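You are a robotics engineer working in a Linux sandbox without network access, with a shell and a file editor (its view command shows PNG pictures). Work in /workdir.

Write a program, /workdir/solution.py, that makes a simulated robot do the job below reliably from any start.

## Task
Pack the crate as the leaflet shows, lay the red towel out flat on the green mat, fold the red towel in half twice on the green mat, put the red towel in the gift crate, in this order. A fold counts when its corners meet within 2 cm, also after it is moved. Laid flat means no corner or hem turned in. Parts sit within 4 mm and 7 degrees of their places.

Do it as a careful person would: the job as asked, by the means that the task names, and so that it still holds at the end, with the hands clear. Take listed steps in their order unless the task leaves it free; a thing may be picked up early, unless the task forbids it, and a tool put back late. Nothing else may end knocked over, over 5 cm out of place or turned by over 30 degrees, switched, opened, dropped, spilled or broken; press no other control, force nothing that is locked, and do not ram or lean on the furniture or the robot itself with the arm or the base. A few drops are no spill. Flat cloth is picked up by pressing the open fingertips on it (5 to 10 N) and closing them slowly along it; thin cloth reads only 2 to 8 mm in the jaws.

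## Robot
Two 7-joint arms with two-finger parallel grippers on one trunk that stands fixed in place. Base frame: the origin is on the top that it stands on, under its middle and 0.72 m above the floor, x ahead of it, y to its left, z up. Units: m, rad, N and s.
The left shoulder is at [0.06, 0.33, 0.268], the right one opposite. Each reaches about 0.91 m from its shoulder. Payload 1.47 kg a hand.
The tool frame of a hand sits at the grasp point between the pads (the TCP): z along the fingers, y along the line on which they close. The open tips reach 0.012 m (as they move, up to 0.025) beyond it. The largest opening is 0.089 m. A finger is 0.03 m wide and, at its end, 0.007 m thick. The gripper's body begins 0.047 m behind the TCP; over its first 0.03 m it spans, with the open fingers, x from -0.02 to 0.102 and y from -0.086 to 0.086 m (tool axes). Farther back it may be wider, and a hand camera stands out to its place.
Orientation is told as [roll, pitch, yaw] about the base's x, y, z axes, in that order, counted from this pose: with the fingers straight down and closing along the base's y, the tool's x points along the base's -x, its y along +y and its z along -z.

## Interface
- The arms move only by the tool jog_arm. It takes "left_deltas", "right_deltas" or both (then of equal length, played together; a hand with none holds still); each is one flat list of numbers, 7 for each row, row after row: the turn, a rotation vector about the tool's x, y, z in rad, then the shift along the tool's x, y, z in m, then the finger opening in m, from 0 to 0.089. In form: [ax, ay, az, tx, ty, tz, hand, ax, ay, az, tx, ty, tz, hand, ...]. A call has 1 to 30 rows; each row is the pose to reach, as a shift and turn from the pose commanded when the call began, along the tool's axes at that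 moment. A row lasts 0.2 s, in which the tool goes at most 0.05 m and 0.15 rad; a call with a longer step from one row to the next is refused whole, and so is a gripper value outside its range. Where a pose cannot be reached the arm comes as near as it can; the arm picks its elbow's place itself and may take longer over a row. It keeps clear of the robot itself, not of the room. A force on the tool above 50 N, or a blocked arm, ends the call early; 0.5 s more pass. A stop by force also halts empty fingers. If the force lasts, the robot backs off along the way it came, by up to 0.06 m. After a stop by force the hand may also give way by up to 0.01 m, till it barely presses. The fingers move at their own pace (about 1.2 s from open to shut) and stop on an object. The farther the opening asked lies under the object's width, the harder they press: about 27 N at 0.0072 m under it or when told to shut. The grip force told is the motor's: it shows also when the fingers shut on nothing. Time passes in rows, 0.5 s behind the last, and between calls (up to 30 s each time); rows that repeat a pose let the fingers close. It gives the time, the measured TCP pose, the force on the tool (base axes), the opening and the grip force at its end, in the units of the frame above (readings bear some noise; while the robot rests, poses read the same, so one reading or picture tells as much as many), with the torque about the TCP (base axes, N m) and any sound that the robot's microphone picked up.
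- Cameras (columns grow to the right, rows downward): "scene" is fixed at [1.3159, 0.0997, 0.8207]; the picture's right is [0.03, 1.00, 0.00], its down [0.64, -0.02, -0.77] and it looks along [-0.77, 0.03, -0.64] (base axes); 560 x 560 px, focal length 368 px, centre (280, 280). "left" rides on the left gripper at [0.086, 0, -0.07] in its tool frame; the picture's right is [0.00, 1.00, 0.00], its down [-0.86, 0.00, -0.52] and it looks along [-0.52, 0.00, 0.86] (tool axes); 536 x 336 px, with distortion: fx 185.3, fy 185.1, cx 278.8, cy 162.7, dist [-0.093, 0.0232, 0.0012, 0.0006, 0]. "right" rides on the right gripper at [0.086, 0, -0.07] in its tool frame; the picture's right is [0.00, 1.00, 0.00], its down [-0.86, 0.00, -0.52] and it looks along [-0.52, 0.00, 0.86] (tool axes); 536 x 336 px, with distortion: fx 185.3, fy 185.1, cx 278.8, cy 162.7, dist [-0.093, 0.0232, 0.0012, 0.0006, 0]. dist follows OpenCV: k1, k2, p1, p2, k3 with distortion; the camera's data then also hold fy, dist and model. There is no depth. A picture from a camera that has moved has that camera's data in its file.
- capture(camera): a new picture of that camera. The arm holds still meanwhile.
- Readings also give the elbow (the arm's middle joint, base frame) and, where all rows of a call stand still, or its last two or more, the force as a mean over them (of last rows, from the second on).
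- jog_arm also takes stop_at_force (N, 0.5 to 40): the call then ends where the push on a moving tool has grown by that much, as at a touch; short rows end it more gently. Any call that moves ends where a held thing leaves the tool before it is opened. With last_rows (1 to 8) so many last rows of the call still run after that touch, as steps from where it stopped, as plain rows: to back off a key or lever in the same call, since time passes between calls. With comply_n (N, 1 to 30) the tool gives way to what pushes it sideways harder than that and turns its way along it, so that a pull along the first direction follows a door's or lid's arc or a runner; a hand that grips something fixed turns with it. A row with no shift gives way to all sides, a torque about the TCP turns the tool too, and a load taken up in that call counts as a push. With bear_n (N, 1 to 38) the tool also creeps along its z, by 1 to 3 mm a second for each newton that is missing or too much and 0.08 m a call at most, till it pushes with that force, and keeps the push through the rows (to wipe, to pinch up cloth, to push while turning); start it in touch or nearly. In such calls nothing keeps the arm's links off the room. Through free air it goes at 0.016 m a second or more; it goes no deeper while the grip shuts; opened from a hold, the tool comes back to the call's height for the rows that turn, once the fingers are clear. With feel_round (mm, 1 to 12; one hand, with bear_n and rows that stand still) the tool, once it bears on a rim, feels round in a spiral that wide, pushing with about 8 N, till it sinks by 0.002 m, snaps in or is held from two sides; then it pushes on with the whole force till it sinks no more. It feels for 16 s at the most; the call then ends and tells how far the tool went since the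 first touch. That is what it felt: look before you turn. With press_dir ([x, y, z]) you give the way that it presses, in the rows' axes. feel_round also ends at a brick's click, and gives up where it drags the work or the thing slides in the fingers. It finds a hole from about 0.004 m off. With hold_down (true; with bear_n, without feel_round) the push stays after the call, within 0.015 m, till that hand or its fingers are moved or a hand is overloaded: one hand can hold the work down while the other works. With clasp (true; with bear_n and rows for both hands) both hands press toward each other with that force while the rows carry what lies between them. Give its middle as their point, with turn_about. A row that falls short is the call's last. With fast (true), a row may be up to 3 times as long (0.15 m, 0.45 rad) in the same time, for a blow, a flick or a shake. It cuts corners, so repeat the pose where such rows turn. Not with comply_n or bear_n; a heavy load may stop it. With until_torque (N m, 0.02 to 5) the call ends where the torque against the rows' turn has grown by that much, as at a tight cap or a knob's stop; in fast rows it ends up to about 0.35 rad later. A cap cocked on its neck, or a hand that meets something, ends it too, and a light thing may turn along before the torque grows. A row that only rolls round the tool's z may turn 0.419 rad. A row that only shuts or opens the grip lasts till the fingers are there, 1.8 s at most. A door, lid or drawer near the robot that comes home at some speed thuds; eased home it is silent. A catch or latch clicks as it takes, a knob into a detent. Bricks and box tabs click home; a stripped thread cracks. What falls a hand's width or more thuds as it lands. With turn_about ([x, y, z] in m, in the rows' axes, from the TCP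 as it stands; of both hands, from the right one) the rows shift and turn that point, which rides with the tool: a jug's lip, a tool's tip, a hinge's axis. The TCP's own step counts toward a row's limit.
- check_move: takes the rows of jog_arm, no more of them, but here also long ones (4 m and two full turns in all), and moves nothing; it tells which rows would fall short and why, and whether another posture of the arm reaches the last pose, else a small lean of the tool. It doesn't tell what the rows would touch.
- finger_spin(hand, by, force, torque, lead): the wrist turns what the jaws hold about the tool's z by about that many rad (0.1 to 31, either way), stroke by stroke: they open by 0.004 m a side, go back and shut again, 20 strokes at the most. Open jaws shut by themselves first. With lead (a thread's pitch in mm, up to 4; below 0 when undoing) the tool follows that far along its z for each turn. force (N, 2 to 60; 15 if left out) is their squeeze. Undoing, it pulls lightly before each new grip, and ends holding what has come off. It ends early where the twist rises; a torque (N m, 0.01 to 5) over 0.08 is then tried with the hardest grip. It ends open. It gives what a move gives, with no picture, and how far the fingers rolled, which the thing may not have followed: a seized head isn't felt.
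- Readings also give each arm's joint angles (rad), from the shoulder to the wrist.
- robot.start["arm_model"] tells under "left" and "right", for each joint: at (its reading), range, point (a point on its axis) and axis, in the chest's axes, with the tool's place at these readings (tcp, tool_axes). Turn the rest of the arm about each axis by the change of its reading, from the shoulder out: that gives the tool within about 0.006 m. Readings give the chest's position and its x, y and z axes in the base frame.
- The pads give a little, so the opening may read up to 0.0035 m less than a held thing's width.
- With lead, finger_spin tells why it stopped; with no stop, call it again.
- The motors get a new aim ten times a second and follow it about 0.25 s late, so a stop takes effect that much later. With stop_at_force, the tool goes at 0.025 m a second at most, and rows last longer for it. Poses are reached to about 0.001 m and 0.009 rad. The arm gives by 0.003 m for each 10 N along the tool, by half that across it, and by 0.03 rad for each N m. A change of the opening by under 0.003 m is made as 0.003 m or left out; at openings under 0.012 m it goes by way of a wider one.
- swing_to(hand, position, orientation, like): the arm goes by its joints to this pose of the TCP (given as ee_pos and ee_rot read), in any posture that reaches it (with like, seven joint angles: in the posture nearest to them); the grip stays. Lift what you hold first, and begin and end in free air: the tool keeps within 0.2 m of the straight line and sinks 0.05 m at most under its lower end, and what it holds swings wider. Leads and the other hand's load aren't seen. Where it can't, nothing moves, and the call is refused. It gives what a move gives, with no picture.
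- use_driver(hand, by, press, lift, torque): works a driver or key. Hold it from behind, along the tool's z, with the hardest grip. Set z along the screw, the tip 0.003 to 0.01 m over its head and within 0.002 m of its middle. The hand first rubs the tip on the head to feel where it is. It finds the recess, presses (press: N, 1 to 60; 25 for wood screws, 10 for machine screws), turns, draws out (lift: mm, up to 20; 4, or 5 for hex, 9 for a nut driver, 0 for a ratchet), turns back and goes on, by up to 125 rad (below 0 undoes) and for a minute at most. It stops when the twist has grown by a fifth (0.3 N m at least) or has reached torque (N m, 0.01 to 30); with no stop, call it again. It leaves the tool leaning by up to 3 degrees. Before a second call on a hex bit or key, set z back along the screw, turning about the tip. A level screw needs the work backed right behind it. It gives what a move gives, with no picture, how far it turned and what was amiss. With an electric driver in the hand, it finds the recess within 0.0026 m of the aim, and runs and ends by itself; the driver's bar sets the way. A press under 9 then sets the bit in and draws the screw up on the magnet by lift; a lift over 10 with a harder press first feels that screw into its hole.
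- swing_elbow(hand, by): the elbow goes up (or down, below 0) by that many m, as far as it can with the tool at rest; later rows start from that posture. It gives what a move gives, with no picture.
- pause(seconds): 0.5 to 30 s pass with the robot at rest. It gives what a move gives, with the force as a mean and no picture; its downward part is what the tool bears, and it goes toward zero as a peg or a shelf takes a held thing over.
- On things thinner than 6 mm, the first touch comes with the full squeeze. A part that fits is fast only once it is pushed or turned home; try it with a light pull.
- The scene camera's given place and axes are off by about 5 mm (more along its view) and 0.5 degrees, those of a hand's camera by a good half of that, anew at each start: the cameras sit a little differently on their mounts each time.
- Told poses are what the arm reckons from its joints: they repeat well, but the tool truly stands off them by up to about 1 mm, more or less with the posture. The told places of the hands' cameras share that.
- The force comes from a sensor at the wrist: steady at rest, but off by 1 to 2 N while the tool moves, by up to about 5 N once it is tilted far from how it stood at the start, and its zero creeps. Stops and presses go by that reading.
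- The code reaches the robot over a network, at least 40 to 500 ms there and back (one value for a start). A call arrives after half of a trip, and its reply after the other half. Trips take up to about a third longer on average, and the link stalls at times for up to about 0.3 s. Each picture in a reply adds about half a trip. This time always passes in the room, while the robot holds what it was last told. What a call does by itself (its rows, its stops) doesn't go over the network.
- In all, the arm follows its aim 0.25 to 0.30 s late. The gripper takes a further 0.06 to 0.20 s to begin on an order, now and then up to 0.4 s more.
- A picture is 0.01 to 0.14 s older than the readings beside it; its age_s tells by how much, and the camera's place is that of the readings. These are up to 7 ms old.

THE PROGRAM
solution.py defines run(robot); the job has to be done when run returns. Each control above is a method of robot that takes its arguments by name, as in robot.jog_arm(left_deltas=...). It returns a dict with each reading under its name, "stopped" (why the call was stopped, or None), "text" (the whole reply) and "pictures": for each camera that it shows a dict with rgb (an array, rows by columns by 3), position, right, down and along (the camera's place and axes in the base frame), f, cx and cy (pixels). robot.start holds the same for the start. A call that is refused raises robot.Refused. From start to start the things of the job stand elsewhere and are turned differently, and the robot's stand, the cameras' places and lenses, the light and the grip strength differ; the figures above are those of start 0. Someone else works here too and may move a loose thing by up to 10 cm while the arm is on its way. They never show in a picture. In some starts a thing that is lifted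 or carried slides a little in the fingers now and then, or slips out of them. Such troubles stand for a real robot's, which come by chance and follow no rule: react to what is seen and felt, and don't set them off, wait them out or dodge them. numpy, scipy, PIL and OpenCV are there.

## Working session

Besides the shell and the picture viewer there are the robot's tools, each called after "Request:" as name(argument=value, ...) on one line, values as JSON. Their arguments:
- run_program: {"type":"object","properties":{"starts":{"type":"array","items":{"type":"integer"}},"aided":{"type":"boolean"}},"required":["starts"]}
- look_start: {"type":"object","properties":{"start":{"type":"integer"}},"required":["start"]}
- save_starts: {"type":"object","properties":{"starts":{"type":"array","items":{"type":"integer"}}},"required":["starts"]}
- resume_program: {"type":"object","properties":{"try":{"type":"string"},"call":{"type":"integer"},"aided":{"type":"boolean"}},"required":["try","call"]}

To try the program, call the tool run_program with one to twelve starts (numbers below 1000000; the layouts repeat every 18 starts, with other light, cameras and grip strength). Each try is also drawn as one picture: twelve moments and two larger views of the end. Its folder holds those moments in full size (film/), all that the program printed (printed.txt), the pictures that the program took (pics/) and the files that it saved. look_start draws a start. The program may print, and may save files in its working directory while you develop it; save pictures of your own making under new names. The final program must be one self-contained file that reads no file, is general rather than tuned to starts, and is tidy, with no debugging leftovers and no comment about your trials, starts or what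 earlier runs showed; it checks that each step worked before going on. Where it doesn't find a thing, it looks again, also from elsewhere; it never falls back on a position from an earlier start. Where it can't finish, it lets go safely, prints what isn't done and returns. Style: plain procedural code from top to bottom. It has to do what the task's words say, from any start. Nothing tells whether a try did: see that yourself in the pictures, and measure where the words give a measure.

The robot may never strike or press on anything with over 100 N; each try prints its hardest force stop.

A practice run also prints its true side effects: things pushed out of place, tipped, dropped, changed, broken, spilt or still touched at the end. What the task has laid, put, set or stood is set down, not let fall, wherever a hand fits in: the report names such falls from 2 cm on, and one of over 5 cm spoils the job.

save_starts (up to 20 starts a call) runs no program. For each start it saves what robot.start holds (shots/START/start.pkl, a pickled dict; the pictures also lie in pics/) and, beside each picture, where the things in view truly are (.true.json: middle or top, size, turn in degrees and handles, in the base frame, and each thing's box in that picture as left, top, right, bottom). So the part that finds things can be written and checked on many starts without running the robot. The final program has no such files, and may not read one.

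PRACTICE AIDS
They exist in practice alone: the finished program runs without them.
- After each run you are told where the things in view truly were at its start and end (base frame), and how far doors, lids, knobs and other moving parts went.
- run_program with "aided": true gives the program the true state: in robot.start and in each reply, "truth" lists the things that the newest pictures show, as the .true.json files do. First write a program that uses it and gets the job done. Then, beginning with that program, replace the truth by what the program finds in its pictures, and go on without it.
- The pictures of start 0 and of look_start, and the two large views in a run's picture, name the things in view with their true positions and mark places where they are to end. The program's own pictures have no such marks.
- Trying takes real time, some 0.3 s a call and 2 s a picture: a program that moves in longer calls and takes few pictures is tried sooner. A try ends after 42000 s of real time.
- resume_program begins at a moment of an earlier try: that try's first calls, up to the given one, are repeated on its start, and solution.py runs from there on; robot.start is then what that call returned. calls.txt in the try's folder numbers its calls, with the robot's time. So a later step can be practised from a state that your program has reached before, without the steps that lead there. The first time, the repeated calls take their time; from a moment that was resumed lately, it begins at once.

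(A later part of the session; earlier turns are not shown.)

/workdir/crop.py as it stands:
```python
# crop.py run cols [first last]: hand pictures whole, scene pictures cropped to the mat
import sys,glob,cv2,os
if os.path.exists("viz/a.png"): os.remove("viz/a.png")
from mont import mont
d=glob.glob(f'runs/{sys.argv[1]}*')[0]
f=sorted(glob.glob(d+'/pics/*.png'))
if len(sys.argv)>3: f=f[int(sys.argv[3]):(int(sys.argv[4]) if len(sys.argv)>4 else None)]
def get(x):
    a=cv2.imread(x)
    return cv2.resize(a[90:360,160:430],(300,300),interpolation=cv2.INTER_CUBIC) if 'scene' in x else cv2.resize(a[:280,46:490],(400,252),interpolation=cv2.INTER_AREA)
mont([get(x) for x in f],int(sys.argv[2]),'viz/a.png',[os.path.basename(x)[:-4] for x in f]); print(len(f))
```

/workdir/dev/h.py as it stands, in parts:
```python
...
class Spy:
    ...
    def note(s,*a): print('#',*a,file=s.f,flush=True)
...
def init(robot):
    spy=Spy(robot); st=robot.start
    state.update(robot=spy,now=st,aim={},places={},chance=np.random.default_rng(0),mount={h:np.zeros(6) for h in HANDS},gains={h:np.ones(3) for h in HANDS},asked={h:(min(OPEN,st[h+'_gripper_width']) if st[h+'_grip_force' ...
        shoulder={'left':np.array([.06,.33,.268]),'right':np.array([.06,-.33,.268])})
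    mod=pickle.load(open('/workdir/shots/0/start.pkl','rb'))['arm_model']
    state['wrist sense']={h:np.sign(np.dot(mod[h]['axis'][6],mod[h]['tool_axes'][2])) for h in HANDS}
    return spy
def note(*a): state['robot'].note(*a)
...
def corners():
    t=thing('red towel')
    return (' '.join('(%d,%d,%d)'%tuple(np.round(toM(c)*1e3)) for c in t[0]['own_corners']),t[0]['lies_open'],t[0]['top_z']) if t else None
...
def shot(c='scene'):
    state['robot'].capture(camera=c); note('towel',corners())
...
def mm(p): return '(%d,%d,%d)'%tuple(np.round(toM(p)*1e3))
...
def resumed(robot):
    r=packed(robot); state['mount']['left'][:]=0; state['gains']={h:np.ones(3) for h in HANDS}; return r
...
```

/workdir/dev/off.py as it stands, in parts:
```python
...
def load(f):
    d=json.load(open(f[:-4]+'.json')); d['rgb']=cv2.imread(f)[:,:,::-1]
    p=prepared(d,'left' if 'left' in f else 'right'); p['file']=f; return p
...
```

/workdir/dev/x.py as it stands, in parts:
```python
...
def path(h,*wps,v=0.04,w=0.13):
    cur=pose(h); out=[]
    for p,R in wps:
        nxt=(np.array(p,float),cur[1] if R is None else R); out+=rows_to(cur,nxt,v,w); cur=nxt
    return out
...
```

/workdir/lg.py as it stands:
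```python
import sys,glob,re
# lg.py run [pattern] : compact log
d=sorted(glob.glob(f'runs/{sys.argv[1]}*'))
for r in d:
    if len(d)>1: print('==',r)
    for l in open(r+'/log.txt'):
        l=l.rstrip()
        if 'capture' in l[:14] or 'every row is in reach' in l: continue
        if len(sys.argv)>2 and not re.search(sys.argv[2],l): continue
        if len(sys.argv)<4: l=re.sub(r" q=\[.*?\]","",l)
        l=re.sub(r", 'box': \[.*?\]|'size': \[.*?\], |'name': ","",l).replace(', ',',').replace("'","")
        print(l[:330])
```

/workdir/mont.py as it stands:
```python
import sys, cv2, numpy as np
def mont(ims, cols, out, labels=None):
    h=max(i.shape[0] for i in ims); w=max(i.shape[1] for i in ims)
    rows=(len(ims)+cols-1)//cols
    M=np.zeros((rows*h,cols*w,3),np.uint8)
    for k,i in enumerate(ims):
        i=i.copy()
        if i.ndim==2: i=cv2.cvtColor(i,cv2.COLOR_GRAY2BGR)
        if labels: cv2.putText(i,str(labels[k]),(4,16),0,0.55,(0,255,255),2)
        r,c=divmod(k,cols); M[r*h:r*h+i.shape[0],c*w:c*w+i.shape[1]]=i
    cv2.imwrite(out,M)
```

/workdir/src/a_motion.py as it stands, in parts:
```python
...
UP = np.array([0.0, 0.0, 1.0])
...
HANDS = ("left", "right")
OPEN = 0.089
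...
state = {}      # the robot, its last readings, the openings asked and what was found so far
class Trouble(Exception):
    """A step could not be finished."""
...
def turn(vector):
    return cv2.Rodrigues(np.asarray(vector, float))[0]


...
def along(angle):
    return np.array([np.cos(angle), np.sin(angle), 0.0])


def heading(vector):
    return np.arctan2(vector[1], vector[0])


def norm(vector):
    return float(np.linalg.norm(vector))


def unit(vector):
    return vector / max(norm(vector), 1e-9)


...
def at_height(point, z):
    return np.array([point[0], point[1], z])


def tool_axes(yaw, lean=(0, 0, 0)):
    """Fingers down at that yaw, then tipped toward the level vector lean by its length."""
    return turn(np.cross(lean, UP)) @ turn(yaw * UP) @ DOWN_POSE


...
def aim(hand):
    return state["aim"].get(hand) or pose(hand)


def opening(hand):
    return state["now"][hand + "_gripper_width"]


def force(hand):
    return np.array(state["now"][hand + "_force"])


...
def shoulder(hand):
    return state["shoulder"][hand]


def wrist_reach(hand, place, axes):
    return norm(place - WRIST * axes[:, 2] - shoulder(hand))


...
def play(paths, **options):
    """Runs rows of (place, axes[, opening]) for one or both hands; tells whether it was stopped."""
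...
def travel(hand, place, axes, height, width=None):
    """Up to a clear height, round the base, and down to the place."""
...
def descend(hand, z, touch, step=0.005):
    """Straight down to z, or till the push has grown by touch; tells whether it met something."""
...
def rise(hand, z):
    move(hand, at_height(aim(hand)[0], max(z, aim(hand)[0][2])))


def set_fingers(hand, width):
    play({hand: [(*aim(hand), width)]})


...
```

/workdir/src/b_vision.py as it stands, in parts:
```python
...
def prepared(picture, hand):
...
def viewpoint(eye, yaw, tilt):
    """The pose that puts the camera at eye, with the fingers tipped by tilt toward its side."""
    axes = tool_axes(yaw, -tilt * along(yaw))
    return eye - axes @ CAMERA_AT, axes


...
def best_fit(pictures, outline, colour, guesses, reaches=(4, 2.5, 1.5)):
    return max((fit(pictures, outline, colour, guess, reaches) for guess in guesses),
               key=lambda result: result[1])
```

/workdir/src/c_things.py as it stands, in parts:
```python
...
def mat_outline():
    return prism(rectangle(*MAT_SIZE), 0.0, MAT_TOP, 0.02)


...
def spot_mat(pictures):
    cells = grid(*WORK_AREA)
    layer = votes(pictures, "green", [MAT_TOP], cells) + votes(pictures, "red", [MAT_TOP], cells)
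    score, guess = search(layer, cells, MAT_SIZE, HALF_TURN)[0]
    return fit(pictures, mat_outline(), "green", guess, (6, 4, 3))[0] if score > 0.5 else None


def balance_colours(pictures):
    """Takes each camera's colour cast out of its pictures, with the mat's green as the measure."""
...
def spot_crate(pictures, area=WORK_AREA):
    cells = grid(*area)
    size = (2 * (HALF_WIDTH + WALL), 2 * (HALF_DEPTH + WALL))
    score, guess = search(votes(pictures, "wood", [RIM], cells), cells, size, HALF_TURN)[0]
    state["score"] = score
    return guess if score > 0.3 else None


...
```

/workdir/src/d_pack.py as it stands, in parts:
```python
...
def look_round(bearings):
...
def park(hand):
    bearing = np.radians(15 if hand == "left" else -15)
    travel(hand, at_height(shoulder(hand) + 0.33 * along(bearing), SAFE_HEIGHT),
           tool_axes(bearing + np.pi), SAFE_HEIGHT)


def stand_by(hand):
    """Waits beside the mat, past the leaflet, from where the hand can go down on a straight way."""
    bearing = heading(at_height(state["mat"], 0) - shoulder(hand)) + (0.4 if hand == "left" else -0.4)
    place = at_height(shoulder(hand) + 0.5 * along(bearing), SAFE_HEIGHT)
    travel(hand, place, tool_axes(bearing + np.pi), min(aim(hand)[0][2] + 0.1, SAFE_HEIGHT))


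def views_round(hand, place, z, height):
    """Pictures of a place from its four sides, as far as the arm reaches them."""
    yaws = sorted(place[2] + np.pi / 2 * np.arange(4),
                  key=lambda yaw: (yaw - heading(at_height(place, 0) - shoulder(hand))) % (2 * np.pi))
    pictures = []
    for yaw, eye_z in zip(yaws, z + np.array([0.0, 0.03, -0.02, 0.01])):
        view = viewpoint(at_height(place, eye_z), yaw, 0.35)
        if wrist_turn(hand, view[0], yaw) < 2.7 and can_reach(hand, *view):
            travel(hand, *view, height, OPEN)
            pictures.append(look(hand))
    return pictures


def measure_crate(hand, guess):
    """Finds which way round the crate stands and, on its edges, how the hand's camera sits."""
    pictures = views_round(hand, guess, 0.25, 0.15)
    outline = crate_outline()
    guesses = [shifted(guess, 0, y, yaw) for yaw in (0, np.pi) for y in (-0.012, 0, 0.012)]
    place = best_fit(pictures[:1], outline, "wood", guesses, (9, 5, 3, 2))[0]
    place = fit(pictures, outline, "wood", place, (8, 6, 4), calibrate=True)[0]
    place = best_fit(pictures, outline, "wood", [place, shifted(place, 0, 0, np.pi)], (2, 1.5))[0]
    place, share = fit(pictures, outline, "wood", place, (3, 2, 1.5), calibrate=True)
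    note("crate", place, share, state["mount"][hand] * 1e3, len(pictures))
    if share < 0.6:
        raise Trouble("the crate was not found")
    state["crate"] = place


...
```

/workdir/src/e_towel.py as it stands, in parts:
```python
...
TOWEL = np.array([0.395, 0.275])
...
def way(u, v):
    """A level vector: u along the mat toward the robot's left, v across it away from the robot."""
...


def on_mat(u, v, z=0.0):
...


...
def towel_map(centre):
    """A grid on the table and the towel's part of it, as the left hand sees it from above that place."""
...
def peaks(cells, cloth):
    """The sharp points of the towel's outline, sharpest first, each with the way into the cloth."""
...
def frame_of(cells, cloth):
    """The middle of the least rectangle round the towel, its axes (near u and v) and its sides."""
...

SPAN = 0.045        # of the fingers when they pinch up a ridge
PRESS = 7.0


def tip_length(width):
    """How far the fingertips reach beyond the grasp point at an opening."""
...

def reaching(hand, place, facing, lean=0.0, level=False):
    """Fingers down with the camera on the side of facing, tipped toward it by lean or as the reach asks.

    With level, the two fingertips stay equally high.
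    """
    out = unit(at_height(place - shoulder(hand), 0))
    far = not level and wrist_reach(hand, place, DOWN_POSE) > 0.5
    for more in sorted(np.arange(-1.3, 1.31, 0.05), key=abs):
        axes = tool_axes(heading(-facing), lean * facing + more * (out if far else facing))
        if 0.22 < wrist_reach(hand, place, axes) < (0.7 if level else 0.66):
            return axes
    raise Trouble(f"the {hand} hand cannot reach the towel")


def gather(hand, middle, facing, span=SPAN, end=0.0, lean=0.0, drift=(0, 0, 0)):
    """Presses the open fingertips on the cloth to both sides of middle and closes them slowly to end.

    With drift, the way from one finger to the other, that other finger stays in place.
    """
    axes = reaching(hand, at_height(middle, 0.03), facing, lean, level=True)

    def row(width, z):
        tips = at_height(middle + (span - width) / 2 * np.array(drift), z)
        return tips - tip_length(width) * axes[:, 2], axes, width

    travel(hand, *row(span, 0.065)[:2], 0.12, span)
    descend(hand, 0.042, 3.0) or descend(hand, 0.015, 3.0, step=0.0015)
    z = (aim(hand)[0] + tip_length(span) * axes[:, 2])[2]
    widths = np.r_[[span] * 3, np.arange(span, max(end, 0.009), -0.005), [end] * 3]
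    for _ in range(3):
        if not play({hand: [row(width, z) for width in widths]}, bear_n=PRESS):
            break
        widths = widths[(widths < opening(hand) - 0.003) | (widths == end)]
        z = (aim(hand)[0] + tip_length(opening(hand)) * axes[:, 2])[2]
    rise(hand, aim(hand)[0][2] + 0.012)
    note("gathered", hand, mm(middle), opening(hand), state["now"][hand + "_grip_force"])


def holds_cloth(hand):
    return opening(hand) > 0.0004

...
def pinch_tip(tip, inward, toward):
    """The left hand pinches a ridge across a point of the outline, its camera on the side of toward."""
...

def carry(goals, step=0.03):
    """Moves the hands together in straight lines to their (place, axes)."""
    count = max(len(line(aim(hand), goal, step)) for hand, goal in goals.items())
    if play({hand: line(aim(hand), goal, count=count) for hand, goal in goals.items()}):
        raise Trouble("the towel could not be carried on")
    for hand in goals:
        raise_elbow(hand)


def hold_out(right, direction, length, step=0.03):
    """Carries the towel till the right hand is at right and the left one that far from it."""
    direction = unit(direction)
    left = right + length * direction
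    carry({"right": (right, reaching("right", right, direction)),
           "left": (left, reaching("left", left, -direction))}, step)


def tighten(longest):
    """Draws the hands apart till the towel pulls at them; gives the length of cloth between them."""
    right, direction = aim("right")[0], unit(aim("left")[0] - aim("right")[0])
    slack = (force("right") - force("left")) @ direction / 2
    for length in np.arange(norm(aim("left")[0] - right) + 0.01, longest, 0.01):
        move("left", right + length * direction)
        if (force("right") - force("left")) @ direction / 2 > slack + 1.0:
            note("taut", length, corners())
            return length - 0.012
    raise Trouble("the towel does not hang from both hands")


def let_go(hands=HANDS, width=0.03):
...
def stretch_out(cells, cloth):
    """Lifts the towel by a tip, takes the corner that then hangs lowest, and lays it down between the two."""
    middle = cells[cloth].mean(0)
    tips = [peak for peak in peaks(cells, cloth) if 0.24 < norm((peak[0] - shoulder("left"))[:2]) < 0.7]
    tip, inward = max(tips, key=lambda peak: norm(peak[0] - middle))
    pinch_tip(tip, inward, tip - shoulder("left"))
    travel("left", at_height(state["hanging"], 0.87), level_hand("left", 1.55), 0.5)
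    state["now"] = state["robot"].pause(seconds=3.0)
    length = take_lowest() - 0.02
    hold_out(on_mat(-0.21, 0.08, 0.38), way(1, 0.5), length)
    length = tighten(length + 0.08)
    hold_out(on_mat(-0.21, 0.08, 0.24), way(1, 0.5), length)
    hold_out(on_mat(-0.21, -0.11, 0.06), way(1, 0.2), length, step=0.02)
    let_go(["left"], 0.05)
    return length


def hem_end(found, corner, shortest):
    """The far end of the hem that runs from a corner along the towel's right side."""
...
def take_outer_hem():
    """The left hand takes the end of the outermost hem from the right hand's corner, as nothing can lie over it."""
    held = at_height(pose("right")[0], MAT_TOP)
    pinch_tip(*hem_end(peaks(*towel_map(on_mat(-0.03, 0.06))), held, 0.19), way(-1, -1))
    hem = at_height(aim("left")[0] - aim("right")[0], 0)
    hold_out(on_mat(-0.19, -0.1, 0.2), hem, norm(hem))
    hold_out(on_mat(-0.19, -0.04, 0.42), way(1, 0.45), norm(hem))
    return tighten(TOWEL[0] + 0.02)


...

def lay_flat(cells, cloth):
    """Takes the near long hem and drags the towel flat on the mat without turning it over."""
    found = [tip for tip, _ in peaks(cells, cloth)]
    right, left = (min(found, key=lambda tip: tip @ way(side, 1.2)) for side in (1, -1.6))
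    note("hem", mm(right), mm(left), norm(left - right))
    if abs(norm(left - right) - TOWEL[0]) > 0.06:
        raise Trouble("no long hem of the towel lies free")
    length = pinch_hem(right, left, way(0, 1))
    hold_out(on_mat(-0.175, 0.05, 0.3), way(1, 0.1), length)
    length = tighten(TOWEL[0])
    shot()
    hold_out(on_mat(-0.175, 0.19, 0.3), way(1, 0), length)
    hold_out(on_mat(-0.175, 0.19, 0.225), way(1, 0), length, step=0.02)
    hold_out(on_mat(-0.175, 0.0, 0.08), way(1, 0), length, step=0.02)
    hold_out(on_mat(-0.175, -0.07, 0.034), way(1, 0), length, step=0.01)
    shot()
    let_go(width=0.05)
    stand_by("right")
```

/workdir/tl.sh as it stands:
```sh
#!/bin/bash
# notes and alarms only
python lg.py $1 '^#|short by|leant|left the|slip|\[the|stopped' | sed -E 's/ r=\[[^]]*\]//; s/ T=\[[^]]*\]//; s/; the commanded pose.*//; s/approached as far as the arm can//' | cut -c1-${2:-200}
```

View /workdir/viz/a.png

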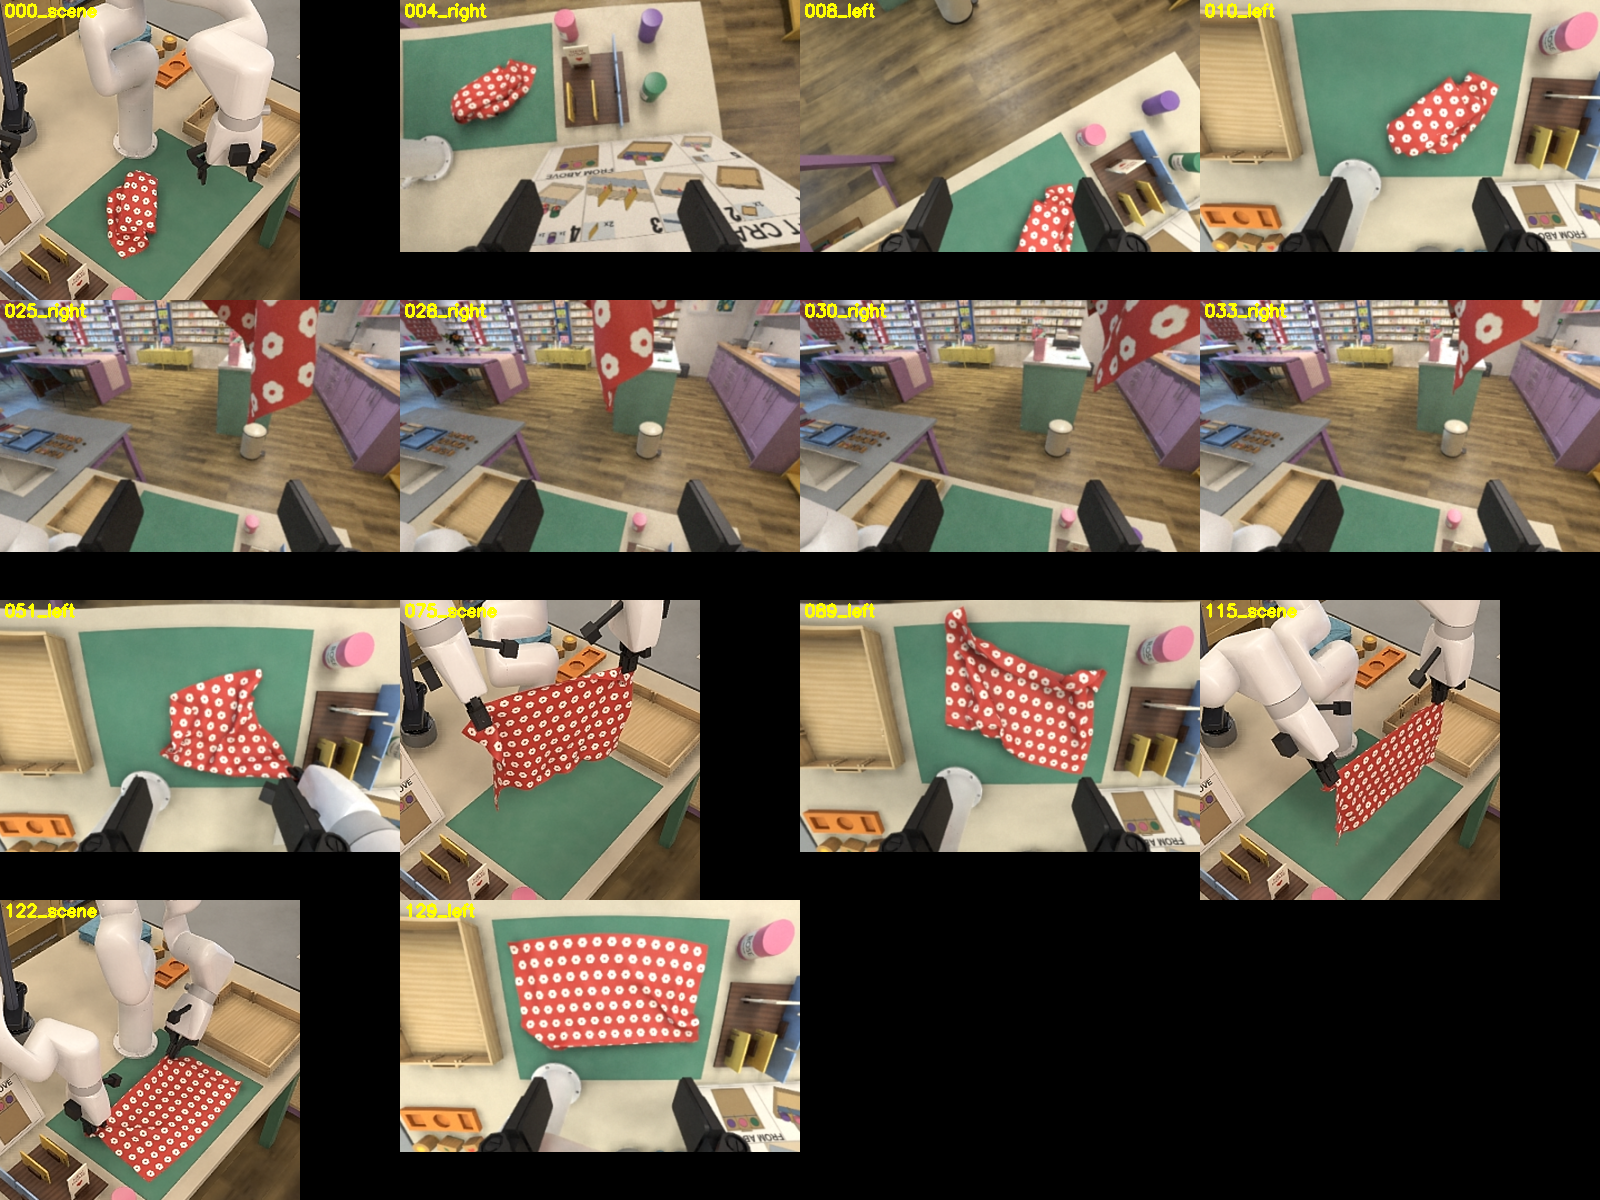

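```bash
cd /workdir && python - <<'EOF'
import re
p='src/e_towel.py'; s=open(p).read()
a=s.index('def reaching('); b=s.index('def carry(goals')
new='''def reaching(hand, place, facing, lean=0.0, level=False):
    """Fingers down with the camera on the side of facing, tipped toward it by lean or as the reach asks.

    With level, the two fingertips stay equally high.
    """
    out = facing if level else unit(at_height(place - shoulder(hand), 0))
    for more in sorted(np.arange(-1.3, 1.31, 0.05), key=abs):
        axes = tool_axes(heading(-facing), lean * facing + more * out)
        body = min((place + axes @ [x, y, -0.047])[2] for x in (-0.02, 0.102) for y in (-0.086, 0.086))
        if 0.22 < wrist_reach(hand, place, axes) < (0.7 if level else 0.66) and body > 0.015:
            return axes
    raise Trouble(f"the {hand} hand cannot reach the towel")


def gather(hand, middle, facing, span=SPAN, end=0.0, lean=0.0, drift=(0, 0, 0)):
    """Presses the open fingertips on the cloth to both sides of middle and closes them slowly to end.

    With drift, the way from one finger to the other, that other finger stays in place.
    """
    axes = reaching(hand, at_height(middle, 0.03), facing, lean, level=True)

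    def row(width, z):
        tips = at_height(middle + (span - width) / 2 * np.array(drift), z)
        return tips - tip_length(width) * axes[:, 2], axes, width

    travel(hand, *row(span, 0.075)[:2], 0.12, span)
    descend(hand, tip_length(span) + 0.018, 3.0) or descend(hand, tip_length(span) - 0.008, 3.0, step=0.0015)
    widths = np.r_[[span] * 3, np.arange(span, max(end, 0.019), -0.005), [end] * 4]
    for _ in range(4):
        z = (aim(hand)[0] + tip_length(opening(hand)) * axes[:, 2])[2]
        stopped = play({hand: [row(width, z) for width in widths]}, bear_n=PRESS)
        note("closed", hand, opening(hand), grip_force(hand), stopped)
        if not stopped and (end or grip_force(hand) > 15):
            break
        widths = widths[(widths < opening(hand) - 0.003) | (widths == end)] if stopped else np.r_[[0.018] * 3, [end] * 4]
    rise(hand, aim(hand)[0][2] + 0.012)
    note("gathered", hand, mm(middle), opening(hand), grip_force(hand), corners())


def holds_cloth(hand):
    return opening(hand) > 0.0004


def pinch(hand, middle, facing, **options):
    gather(hand, middle, facing, **options)
    if not holds_cloth(hand):
        raise Trouble(f"the {hand} hand did not get hold of the towel")


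def pinch_corner(hand, tip, inward, facing=None):
    """Sets the fingers down on both sides of a corner and sweeps all its layers up between them."""
    side = 1 if facing is None else np.sign(inward @ facing)
    pinch(hand, tip + CORNER_DEPTH * inward, side * inward, span=OPEN)


def pinch_hem(right, left):
    """Each hand takes one corner of a hem, given as tip and way into the cloth; both lift it a little."""
    pinch_corner("left", *left)
    pinch_corner("right", *right)
    hem = at_height(aim("left")[0] - aim("right")[0], 0)
    carry({hand: (at_height(aim(hand)[0], 0.14), aim(hand)[1]) for hand in HANDS})
    return norm(hem)


'''
s=s[:a]+new+s[b:]
s=s.replace('PRESS = 7.0\n','PRESS = 7.0\nCORNER_DEPTH = 0.028    # of a pinch at a corner, from its tip\n')
a=s.index('def hold_out('); b=s.index('def tighten(')
s=s[:a]+'''def hold_out(right, direction, length, step=0.03, splay=0.0):
    """Carries the towel till the right hand is at right and the left one that far from it.

    The cameras face each other or, with splay, are turned by that much away from the robot.
    """
    direction = unit(direction)
    left = right + length * direction
    carry({"right": (right, reaching("right", right, turn(-splay * UP) @ direction)),
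           "left": (left, reaching("left", left, turn(splay * UP) @ -direction))}, step)


'''+s[b:]
a=s.index('def lay_flat(')
s=s[:a]+'''def lay_flat(cells, cloth):
    """Takes the near long hem and drags the towel flat on the mat without turning it over."""
    found = peaks(cells, cloth)
    right, left = (min(found, key=lambda peak: peak[0] @ way(side, 1.2)) for side in (1, -1.6))
    note("hem", mm(right[0]), mm(left[0]), norm(left[0] - right[0]))
    if abs(norm(left[0] - right[0]) - TOWEL[0]) > 0.07:
        raise Trouble("no long hem of the towel lies free")
    length = pinch_hem(right, left)
    hold_out(on_mat(-0.175, 0.05, 0.33), way(1, 0.1), length, splay=np.pi / 4)
    length = tighten(TOWEL[0])
    shot()
    for v, z, step in ((0.19, 0.33, 0.03), (0.19, 0.245, 0.02), (0.0, 0.095, 0.02), (-0.085, 0.034, 0.01)):
        hold_out(on_mat(-length / 2, v, z), way(1, 0), length, step, splay=np.pi / 4)
        note(corners())
    shot()
    let_go(width=0.04)
    shot("left")
    stand_by("right")
'''
s=s.replace('pinch_tip(tip, inward, tip - shoulder("left"))','pinch_corner("left", tip, inward, tip - shoulder("left"))')
s=s.replace('pinch_tip(*hem_end(peaks(*towel_map(on_mat(-0.03, 0.06))), held, 0.19), way(-1, -1))','pinch_corner("left", *hem_end(peaks(*towel_map(on_mat(-0.03, 0.06))), held, 0.19))')
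open(p,'w').write(s)
p='src/a_motion.py'; s=open(p).read()
s=s.replace('def force(hand):','def grip_force(hand):\n    return state["now"][hand + "_grip_force"]\n\n\ndef force(hand):',1)
open(p,'w').write(s)
EOF
cat > solution.py <<'EOF'
import sys; sys.path.insert(0,'/workdir')
from dev.h import *
@guarded
def run(robot):
    r=resumed(robot)
    lay_flat(*towel_map(on_mat(0,0.05)))
    m=towel_map(on_mat(0,0.04)); f=frame_of(*m); note('flat',mm(f[0]),f[2],m[1].sum()*4e-6/f[2].prod())
EOF
```

```text
(no output)
```

Request:
resume_program(try="055_start5", call=69, aided=true)

```text
start 5: the program ran to its end; ended at 242 s after 36 calls; force stops 0; side effects: none; picture: runs/061_start5/film.png
truly, at the start (base frame, m): long divider middle [0.544, 0.056, 0.031], turned -135.0 degrees; short divider middle [0.47, 0.067, 0.031], turned -135.0 degrees; short divider middle [0.428, 0.11, 0.031], turned -135.0 degrees; greeting board middle [0.527, 0.166, 0.049], turned 135.0 degrees; tea tin middle [0.586, -0.022, 0.035], turned -142.0 degrees; candle tin middle [0.58, 0.261, 0.031], turned -117.0 degrees; cocoa tin middle [0.718, 0.091, 0.033], turned 60.0 degrees; red towel middle [0.299, 0.305, 0.024], its own corners [[0.327, 0.315, 0.004], [0.226, 0.309, 0.004], [0.358, 0.266, 0.037], [0.448, 0.267, 0.004]], 23% lying open; green mat top [0.29, 0.368, 0.003], turned 135.0 degrees; gift crate leaflet middle [0.391, -0.132, 0.133], turned 136.0 degrees
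truly, at the end (base frame, m): long divider middle [0.544, 0.056, 0.031], turned -135.0 degrees; short divider middle [0.47, 0.067, 0.031], turned -135.0 degrees; short divider middle [0.428, 0.11, 0.031], turned -135.0 degrees; greeting board middle [0.527, 0.166, 0.049], turned 135.0 degrees; tea tin middle [0.586, -0.022, 0.035], turned -142.0 degrees; candle tin middle [0.58, 0.261, 0.031], turned -117.0 degrees; cocoa tin middle [0.718, 0.091, 0.033], turned 60.0 degrees; red towel middle [0.283, 0.393, 0.011], its own corners [[0.205, 0.576, 0.013], [0.505, 0.364, 0.004], [0.335, 0.184, 0.004], [0.09, 0.434, 0.004]], 70% lying open; green mat top [0.29, 0.368, 0.003], turned 135.0 degrees; gift crate top [0.064, 0.686, 0.005], turned 135.0 degrees; gift crate leaflet middle [0.391, -0.132, 0.133], turned 136.0 degrees
```

```bash
cd /workdir && ./tl.sh 061_start5 | grep -v 'force on the tool ch' | cut -c1-170; python crop.py 061_start5 4 1
```

```text
# map ((86,198,10) (-193,86,6) (-173,-146,1) (132,-10,1),0.61,0.042)
# hem (-174,-149,2) (137,-28,2) 0.33405388786840995
# closed left 0.005 3.2 False
# closed left 0.0033 28.2 False
# gathered left (117,-9,2) 0.0033 28.2 ((123,180,1) (-193,86,6) (-170,-148,1) (130,-35,16),0.59,0.043)
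# closed right 0.0026 4.1 False
# closed right 0.002 27.3 False
# gathered right (-157,-127,2) 0.002 28.0 ((123,180,1) (-194,88,6) (-166,-139,23) (129,-35,17),0.53,0.044)
# taut 0.3259347420001037 ((182,93,131) (-184,79,135) (-182,45,311) (165,59,304),0.14,0.346)
# towel ((179,98,129) (-185,81,134) (-183,46,311) (164,58,304),0.14,0.346)
# ((186,214,127) (-180,230,160) (-164,195,313) (169,165,303),0.19,0.36)
# ((190,209,43) (-177,215,70) (-164,194,227) (169,165,218),0.16,0.272)
# ((194,166,10) (-175,136,1) (-167,-10,81) (168,-28,71),0.55,0.103)
# ((207,87,10) (-155,149,1) (-168,-95,22) (165,-120,21),0.68,0.045)
# towel ((207,87,9) (-155,149,1) (-168,-95,22) (166,-121,21),0.67,0.045)
# towel ((207,87,10) (-155,149,1) (-162,-98,1) (188,-95,1),0.7,0.041)
# map ((207,87,10) (-155,149,1) (-162,-98,1) (188,-95,1),0.7,0.041)
# flat (16,25,0) [0.3381 0.2382] 0.939422487220582
5
```

View /workdir/viz/a.png

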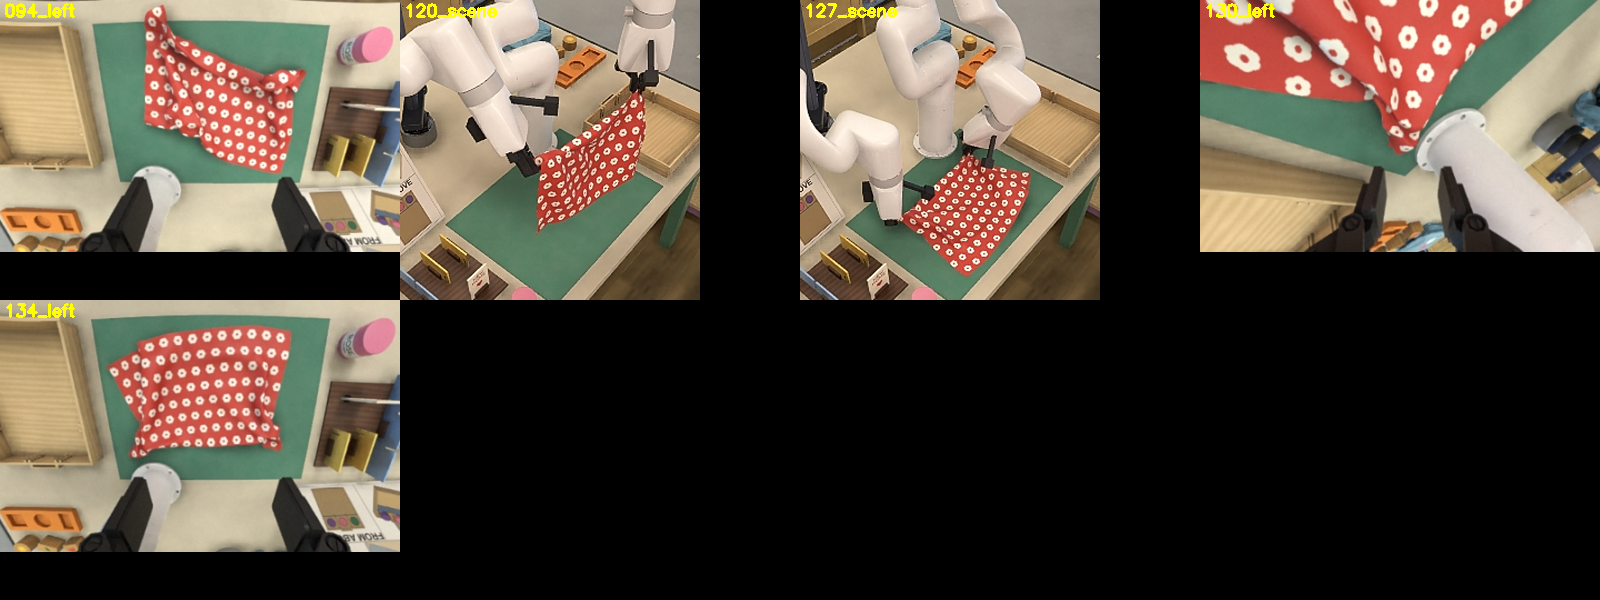

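```bash
cd /workdir && python - <<'EOF'
p='src/e_towel.py'; s=open(p).read()
a=s.index('def pinch_hem('); b=s.index('def carry(goals')
s=s[:a]+'''def pinch_by_hem(hand, tip, inward, hem):
    """Pinches a ridge at a corner, along the edge of the hem that leaves it in the way of hem."""
    sense = np.sign(np.cross(inward, hem)[2])
    hem, side = (turn(sense * angle * UP) @ inward for angle in (np.pi / 4, -np.pi / 4))
    pinch(hand, tip + 0.018 * hem + (0.005 + SPAN / 2) * side, hem)


def pinch_hem(right, left):
    """Each hand takes one corner of a hem, given as tip and way into the cloth; both lift it a little."""
    pinch_by_hem("left", *left, right[0] - left[0])
    pinch_by_hem("right", *right, left[0] - right[0])
    carry({hand: (at_height(aim(hand)[0], 0.14), aim(hand)[1]) for hand in HANDS})
    return norm(aim("left")[0] - aim("right")[0])


'''+s[b:]
a=s.index('def hold_out('); b=s.index('def tighten(')
s=s[:a]+'''def hold_out(right, direction, length, step=0.03):
    """Carries the towel till the right hand is at right and the left one that far from it."""
    direction = unit(direction)
    left = right + length * direction
    carry({"right": (right, reaching("right", right, direction)),
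           "left": (left, reaching("left", left, -direction))}, step)


'''+s[b:]
s=s.replace(', splay=np.pi / 4','').replace('SPAN = 0.045 ','SPAN = 0.042 ')
s=s.replace('((0.19, 0.33, 0.03), (0.19, 0.245, 0.02), (0.0, 0.095, 0.02), (-0.085, 0.034, 0.01))','((0.19, 0.33, 0.03), (0.19, 0.24, 0.02), (0.0, 0.085, 0.02), (-0.085, 0.04, 0.01), (-0.085, 0.028, 0.01))')
open(p,'w').write(s)
EOF
cat > v.sh <<'EOF'
#!/bin/bash
# notes of a run and its pictures
./tl.sh $1 | grep -v 'force on the tool ch\|# towel' | cut -c1-170; python crop.py $1 ${2:-4} ${3:-0} $4
EOF
chmod +x v.sh
```

```text
(no output)
```

Request:
resume_program(try="055_start5", call=69, aided=true)

```text
start 5: the program ran to its end; ended at 221 s after 17 calls; force stops 0; side effects: gc towel is still touched; picture: runs/062_start5/film.png
truly, at the start (base frame, m): long divider middle [0.544, 0.056, 0.031], turned -135.0 degrees; short divider middle [0.47, 0.067, 0.031], turned -135.0 degrees; short divider middle [0.428, 0.11, 0.031], turned -135.0 degrees; greeting board middle [0.527, 0.166, 0.049], turned 135.0 degrees; tea tin middle [0.586, -0.022, 0.035], turned -142.0 degrees; candle tin middle [0.58, 0.261, 0.031], turned -117.0 degrees; cocoa tin middle [0.718, 0.091, 0.033], turned 60.0 degrees; red towel middle [0.299, 0.305, 0.024], its own corners [[0.327, 0.315, 0.004], [0.226, 0.309, 0.004], [0.358, 0.266, 0.037], [0.448, 0.267, 0.004]], 23% lying open; green mat top [0.29, 0.368, 0.003], turned 135.0 degrees; gift crate leaflet middle [0.391, -0.132, 0.133], turned 136.0 degrees
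truly, at the end (base frame, m): long divider middle [0.544, 0.056, 0.031], turned -135.0 degrees; short divider middle [0.47, 0.067, 0.031], turned -135.0 degrees; short divider middle [0.428, 0.11, 0.031], turned -135.0 degrees; greeting board middle [0.527, 0.166, 0.049], turned 135.0 degrees; tea tin middle [0.586, -0.022, 0.035], turned -142.0 degrees; candle tin middle [0.58, 0.261, 0.031], turned -117.0 degrees; cocoa tin middle [0.718, 0.091, 0.033], turned 60.0 degrees; red towel middle [0.322, 0.371, 0.011], its own corners [[0.344, 0.581, 0.003], [0.487, 0.293, 0.007], [0.308, 0.146, 0.004], [0.199, 0.455, 0.004]], 63% lying open; green mat top [0.29, 0.368, 0.003], turned 135.0 degrees; gift crate top [0.064, 0.686, 0.005], turned 135.0 degrees; gift crate middle [0.032, 0.654, 0.021], turned 135.0 degrees; gift crate leaflet middle [0.391, -0.132, 0.133], turned 136.0 degrees; blue t-shirt middle [0.058, -0.149, 0.035], its own corners (two of the hem, then the upper outer ends) [[0.03, -0.185, 0.003], [0.064, -0.161, 0.001], [0.142, -0.167, 0.001], [-0.028, -0.091, 0.001]], the middle of its top edge [0.086, -0.101, 0.007], 21% lying open
```

```bash
cd /workdir && ./v.sh 062_start5 4 2
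```

```text
# map ((86,198,10) (-193,86,6) (-173,-146,1) (132,-10,1),0.61,0.042)
# hem (-174,-149,2) (141,-24,2) 0.3395585369269932
# closed left 0.0023 12.4 False
# closed left 0.0023 10.9 False
# closed left 0.0023 6.0 False
# closed left 0.0023 10.1 False
# gathered left (119,-2,2) 0.0023 10.3 ((112,189,0) (-193,86,6) (-173,-146,1) (126,-3,1),0.63,0.042)
# closed right 0.0013 1.5 False
# closed right 0.0 22.4 False
# gathered right (-159,-121,2) 0.0 22.9 ((112,189,0) (-192,86,4) (-170,-144,1) (126,-3,1),0.63,0.043)
# FAILED Trouble(the right hand did not get hold of the towel) [(run,6),(lay_flat,1175),(pinch_hem,1002),(pinch_by_hem,996)]Traceback (most recent call last):
  File "/workdir/crop.py", line 11, in <module>
    mont([get(x) for x in f],int(sys.argv[2]),'viz/a.png',[os.path.basename(x)[:-4] for x in f]); print(len(f))
    ~~~~^^^^^^^^^^^^^^^^^^^^^^^^^^^^^^^^^^^^^^^^^^^^^^^^^^^^^^^^^^^^^^^^^^^^^^^^^^^^^^^^^^^^^^^^
  File "/workdir/mont.py", line 3, in mont
    h=max(i.shape[0] for i in ims); w=max(i.shape[1] for i in ims)
ValueError: max() iterable argument is empty
```

View /workdir/viz/a.png

```text
The path /workdir/viz/a.png does not exist. Please provide a valid path.
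```

```bash
cd /workdir && cat runs/025_start1/solution.py; python - <<'EOF'
p='src/d_pack.py'; s=open(p).read()
s=s.replace('''    for yaw, eye_z in zip(yaws, z + np.array([0.0, 0.03, -0.02, 0.01])):
        view = viewpoint(at_height(place, eye_z), yaw, 0.35)''','''    for yaw, eye_z, aside in zip(yaws, z + np.array([0.0, 0.03, -0.02, 0.01]), (0.05, -0.05, 0.05, -0.05)):
        view = viewpoint(at_height(place, eye_z) + aside * along(yaw + np.pi / 2), yaw, 0.35)''')
s=s.replace('''    place = best_fit(pictures[:1], outline, "wood", guesses, (9, 5, 3, 2))[0]
''','''    place = best_fit(pictures[:1], outline, "wood", guesses, (9, 5, 3, 2))[0]
    place = fit(pictures, outline, "wood", place, (9, 7))[0]
''')
s=s.replace('''def measure_crate(''','''def survey(start):
    """Looks over the table with both hands, finds the mat, and gives the pictures."""
    pictures = [prepared(start["pictures"][hand], hand) for hand in HANDS]
    pictures += look_round({"right": [20]})
    park("right")
    pictures += look_round({"left": [-30, 15, 60, 105]})
    mat = spot_mat(pictures)
    if mat is None:
        raise Trouble("the green mat was not found")
    mat[2] += np.pi * (along(mat[2] - np.pi / 2)[:2] @ mat[:2] < 0)
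    state["mat"] = mat
    return balance_colours(pictures)


def measure_crate(''')
open(p,'w').write(s)
p='dev/h.py'; s=open(p).read()
s+='''
import os,re
START=int(re.findall(r'start(\\d+)',os.getcwd())[-1]) if 'start' in os.getcwd() else -1
KEEP=('mount','gains','mat','crate','hanging')
def keep(): os.makedirs('/workdir/dev/cal',exist_ok=True); pickle.dump({k:state[k] for k in KEEP},open(f'/workdir/dev/cal/{START}.pkl','wb'))
def resumed(robot):
    r=init(robot); state.update(pickle.load(open(f'/workdir/dev/cal/{START}.pkl','rb'))); return r
def bare(robot):
    r=init(robot); P=survey(robot.start); measure_crate('left',spot_crate(P))
    state['mat']=fit([p for p in P if p['hand']=='left'],mat_outline(),'green',state['mat'],(4,2.5))[0]
    state['hanging']=on_mat(-0.15,0.02); note('mat',state['mat']); keep(); state['P']=P; return r
'''
open(p,'w').write(s)
EOF
cat > solution.py <<'EOF'
import sys; sys.path.insert(0,'/workdir')
from dev.h import *
@guarded
def run(robot):
    r=bare(robot)
    cells,cloth=towel_map(on_mat(0,0.03)); note([mm(t) for t,_ in peaks(cells,cloth)])
EOF
```

```text
import sys; sys.path.insert(0,'/workdir')
from dev.h import *
def run(robot):
    r=init(robot); h='left'
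    P=[prepared(robot.start['pictures'][k],k) for k in HANDS]+look_round({'right':[20]}); park('right')
    P+=look_round({'left':[-30,15,60,105]})
    state['mat']=spot_mat(P); P=balance_colours(P)
    for n in TINS: state['places'][n]=spot_tin(P,n,((0.5,0.0),0.45))
    measure_crate(h,spot_crate(P))
    name='long divider'; g=spot_boards(P,name)[0]; sh=spot_boards(P,'first short divider',(g,0.2),[g[2]],2)
    measure_boards(h,np.r_[(g[:2]+np.mean(sh,0)[:2])/2,g[2]])
    for name in PLACES:
        if name in BOARDS:
            a,b=board_yaws(h,name); take_board(h,name,a); del state['places'][name]; put_board(h,name,b)
        else: put_tin(h,name,take_tin(h,name))
    views_round(h,state['crate'],0.27,0.2)
    pickle.dump({k:state[k] for k in('crate','mount','gains','mat','places')},open('state.pkl','wb'))
    park(h)
```

Request:
run_program(starts=[2,4,5], aided=true)

```text
start 2: the program ran to its end; ended at 55 s after 30 calls; force stops 0; side effects: none; picture: runs/063_start2/film.png
truly, at the start (base frame, m): long divider middle [0.544, 0.056, 0.031], turned -135.0 degrees; short divider middle [0.47, 0.067, 0.031], turned -135.0 degrees; short divider middle [0.428, 0.11, 0.031], turned -135.0 degrees; greeting board middle [0.527, 0.166, 0.049], turned 135.0 degrees; tea tin middle [0.655, 0.223, 0.035], turned 138.0 degrees; candle tin middle [0.712, 0.157, 0.031], turned -137.0 degrees; cocoa tin middle [0.63, -0.013, 0.033], turned -48.0 degrees; red towel middle [0.321, 0.337, 0.024], its own corners [[0.337, 0.36, 0.01], [0.214, 0.341, 0.004], [0.396, 0.326, 0.04], [0.473, 0.302, 0.004]], 24% lying open; green mat top [0.29, 0.368, 0.003], turned 135.0 degrees; gift crate top [0.064, 0.686, 0.005], turned 135.0 degrees;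 gift crate leaflet middle [0.38, -0.133, 0.133], turned 132.0 degrees
truly, at the end (base frame, m): long divider middle [0.544, 0.056, 0.031], turned -135.0 degrees; short divider middle [0.47, 0.067, 0.031], turned -135.0 degrees; short divider middle [0.428, 0.11, 0.031], turned -135.0 degrees; greeting board middle [0.527, 0.166, 0.049], turned 135.0 degrees; tea tin middle [0.655, 0.223, 0.035], turned 138.0 degrees; candle tin middle [0.712, 0.157, 0.031], turned -137.0 degrees; cocoa tin middle [0.63, -0.013, 0.033], turned -48.0 degrees; red towel middle [0.321, 0.337, 0.024], its own corners [[0.337, 0.36, 0.01], [0.214, 0.341, 0.004], [0.396, 0.326, 0.04], [0.473, 0.302, 0.004]], 24% lying open; green mat top [0.29, 0.368, 0.003], turned 135.0 degrees; gift crate top [0.064, 0.686, 0.005], turned 135.0 degrees; gift crate leaflet middle [0.38, -0.133, 0.133], turned 132.0 degrees

start 4: the program ran to its end; ended at 62 s after 33 calls; force stops 0; side effects: none; picture: runs/063_start4/film.png
truly, at the start (base frame, m): long divider middle [0.544, 0.056, 0.031], turned -135.0 degrees; short divider middle [0.47, 0.067, 0.031], turned -135.0 degrees; short divider middle [0.428, 0.11, 0.031], turned -135.0 degrees; greeting board middle [0.527, 0.166, 0.049], turned 135.0 degrees; tea tin middle [0.633, 0.214, 0.035], turned 68.0 degrees; candle tin middle [0.66, 0.045, 0.031], turned -8.0 degrees; cocoa tin middle [0.594, 0.297, 0.033], turned 142.0 degrees; red towel middle [0.341, 0.31, 0.024], its own corners [[0.371, 0.285, 0.006], [0.25, 0.334, 0.004], [0.396, 0.256, 0.041], [0.481, 0.24, 0.004]], 23% lying open; green mat top [0.29, 0.368, 0.003], turned 135.0 degrees; gift crate top [0.064, 0.686, 0.005], turned 135.0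 degrees; gift crate leaflet middle [0.378, -0.112, 0.133], turned 135.0 degrees
truly, at the end (base frame, m): long divider middle [0.544, 0.056, 0.031], turned -135.0 degrees; short divider middle [0.47, 0.067, 0.031], turned -135.0 degrees; short divider middle [0.428, 0.11, 0.031], turned -135.0 degrees; greeting board middle [0.527, 0.166, 0.049], turned 135.0 degrees; tea tin middle [0.633, 0.214, 0.035], turned 68.0 degrees; candle tin middle [0.66, 0.045, 0.031], turned -8.0 degrees; cocoa tin middle [0.594, 0.297, 0.033], turned 142.0 degrees; red towel middle [0.341, 0.31, 0.024], its own corners [[0.371, 0.285, 0.006], [0.25, 0.334, 0.004], [0.396, 0.256, 0.041], [0.481, 0.24, 0.004]], 23% lying open; green mat top [0.29, 0.368, 0.003], turned 135.0 degrees; gift crate top [0.064, 0.686, 0.005], turned 135.0 degrees; gift crate leaflet middle [0.378, -0.112, 0.133], turned 135.0 degrees

start 5: the program ran to its end; ended at 63 s after 32 calls; force stops 0; side effects: none; picture: runs/063_start5/film.png
truly, at the start (base frame, m): long divider middle [0.544, 0.056, 0.031], turned -135.0 degrees; short divider middle [0.47, 0.067, 0.031], turned -135.0 degrees; short divider middle [0.428, 0.11, 0.031], turned -135.0 degrees; greeting board middle [0.527, 0.166, 0.049], turned 135.0 degrees; tea tin middle [0.586, -0.022, 0.035], turned -142.0 degrees; candle tin middle [0.58, 0.261, 0.031], turned -117.0 degrees; cocoa tin middle [0.718, 0.091, 0.033], turned 60.0 degrees; red towel middle [0.299, 0.305, 0.024], its own corners [[0.327, 0.315, 0.004], [0.226, 0.309, 0.004], [0.358, 0.266, 0.037], [0.448, 0.267, 0.004]], 23% lying open; green mat top [0.29, 0.368, 0.003], turned 135.0 degrees; gift crate leaflet middle [0.391, -0.132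, 0.133], turned 136.0 degrees
truly, at the end (base frame, m): long divider middle [0.544, 0.056, 0.031], turned -135.0 degrees; short divider middle [0.47, 0.067, 0.031], turned -135.0 degrees; short divider middle [0.428, 0.11, 0.031], turned -135.0 degrees; greeting board middle [0.527, 0.166, 0.049], turned 135.0 degrees; tea tin middle [0.586, -0.022, 0.035], turned -142.0 degrees; candle tin middle [0.58, 0.261, 0.031], turned -117.0 degrees; cocoa tin middle [0.718, 0.091, 0.033], turned 60.0 degrees; red towel middle [0.299, 0.305, 0.024], its own corners [[0.327, 0.315, 0.004], [0.226, 0.309, 0.004], [0.358, 0.266, 0.037], [0.448, 0.267, 0.004]], 23% lying open; green mat top [0.29, 0.368, 0.003], turned 135.0 degrees; gift crate top [0.064, 0.686, 0.005], turned 135.0 degrees; gift crate leaflet middle [0.391, -0.132, 0.133], turned 136.0 degrees
```

```bash
cd /workdir && for s in 2 4 5; do ./tl.sh 063_start$s; done
```

```text
# crate [0.036  0.6573 5.4971] 0.9115646258503401 [ 2.6646 -0.9387 -3.287   6.3351 -1.561  -2.2189] 4
# mat [0.2909 0.3676 2.3577]
# map ((-39,28,7) (35,-73,1) (-105,45,37) (-176,83,1),0.24,0.069)
# [(-45,105,2),(-186,85,2),(33,-88,2),(-130,102,2),(60,-19,2)]
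# crate [0.0353 0.6573 5.497 ] 0.9130434782608695 [ 4.8439  1.7425  7.1066 -0.217  -1.093   2.7785] 4
# mat [0.292  0.3679 2.3581]
# map ((-116,-1,3) (4,-52,1) (-154,-4,38) (-226,45,1),0.23,0.06)
# [(-199,-11,2),(27,-59,2),(31,-55,2),(-129,79,2),(-219,51,2),(-181,81,2),(-58,-73,2),(24,9,2)]
# crate [0.0352 0.6573 5.4988] 0.9422632794457275 [-1.3281  0.0332 -1.7973  3.7529 -1.2065 -2.6028] 4
# mat [0.2908 0.3681 2.3557]
# map ((-64,-11,1) (4,-87,1) (-120,-24,34) (-183,40,1),0.23,0.061)
# [(-181,39,2),(-73,52,2),(-118,63,2),(53,-46,2),(-60,-111,2),(29,-112,2),(-94,-108,2)]
```

```bash
cd /workdir && python - <<'EOF'
p='src/e_towel.py'; s=open(p).read()
a=s.index('    widths = np.r_[[span] * 3'); b=s.index('    rise(hand, aim(hand)[0][2] + 0.012)')
s=s[:a]+'''    widths = np.r_[[span] * 3, np.arange(span, max(end, 0.009), -0.005), [end] * 3]
    for _ in range(3):
        z = (aim(hand)[0] + tip_length(opening(hand)) * axes[:, 2])[2]
        if not play({hand: [row(width, z) for width in widths]}, bear_n=PRESS):
            break
        widths = widths[(widths < opening(hand) - 0.003) | (widths == end)]
    note("closed", hand, opening(hand), grip_force(hand))
    if not end and grip_force(hand) < 18:       # the table's drag has held the fingers back
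        rise(hand, aim(hand)[0][2] + 0.003)
        set_fingers(hand, opening(hand) + 0.005)
        set_fingers(hand, 0.0)
'''+s[b:]
s=s.replace('tip + 0.018 * hem + (0.005 + SPAN / 2) * side','tip + 0.018 * hem + (0.009 + SPAN / 2) * side')
s=s.replace('(-0.085, 0.04, 0.01), (-0.085, 0.028, 0.01))','(-0.09, 0.044, 0.01), (-0.082, 0.028, 0.01))')
open(p,'w').write(s)
EOF
cat > solution.py <<'EOF'
import sys; sys.path.insert(0,'/workdir')
from dev.h import *
@guarded
def run(robot):
    r=resumed(robot)
    lay_flat(*towel_map(on_mat(0,0.05)))
    m=towel_map(on_mat(0,0.04)); f=frame_of(*m); note('flat',mm(f[0]),f[2],m[1].sum()*4e-6/f[2].prod())
EOF
```

```text
(no output)
```

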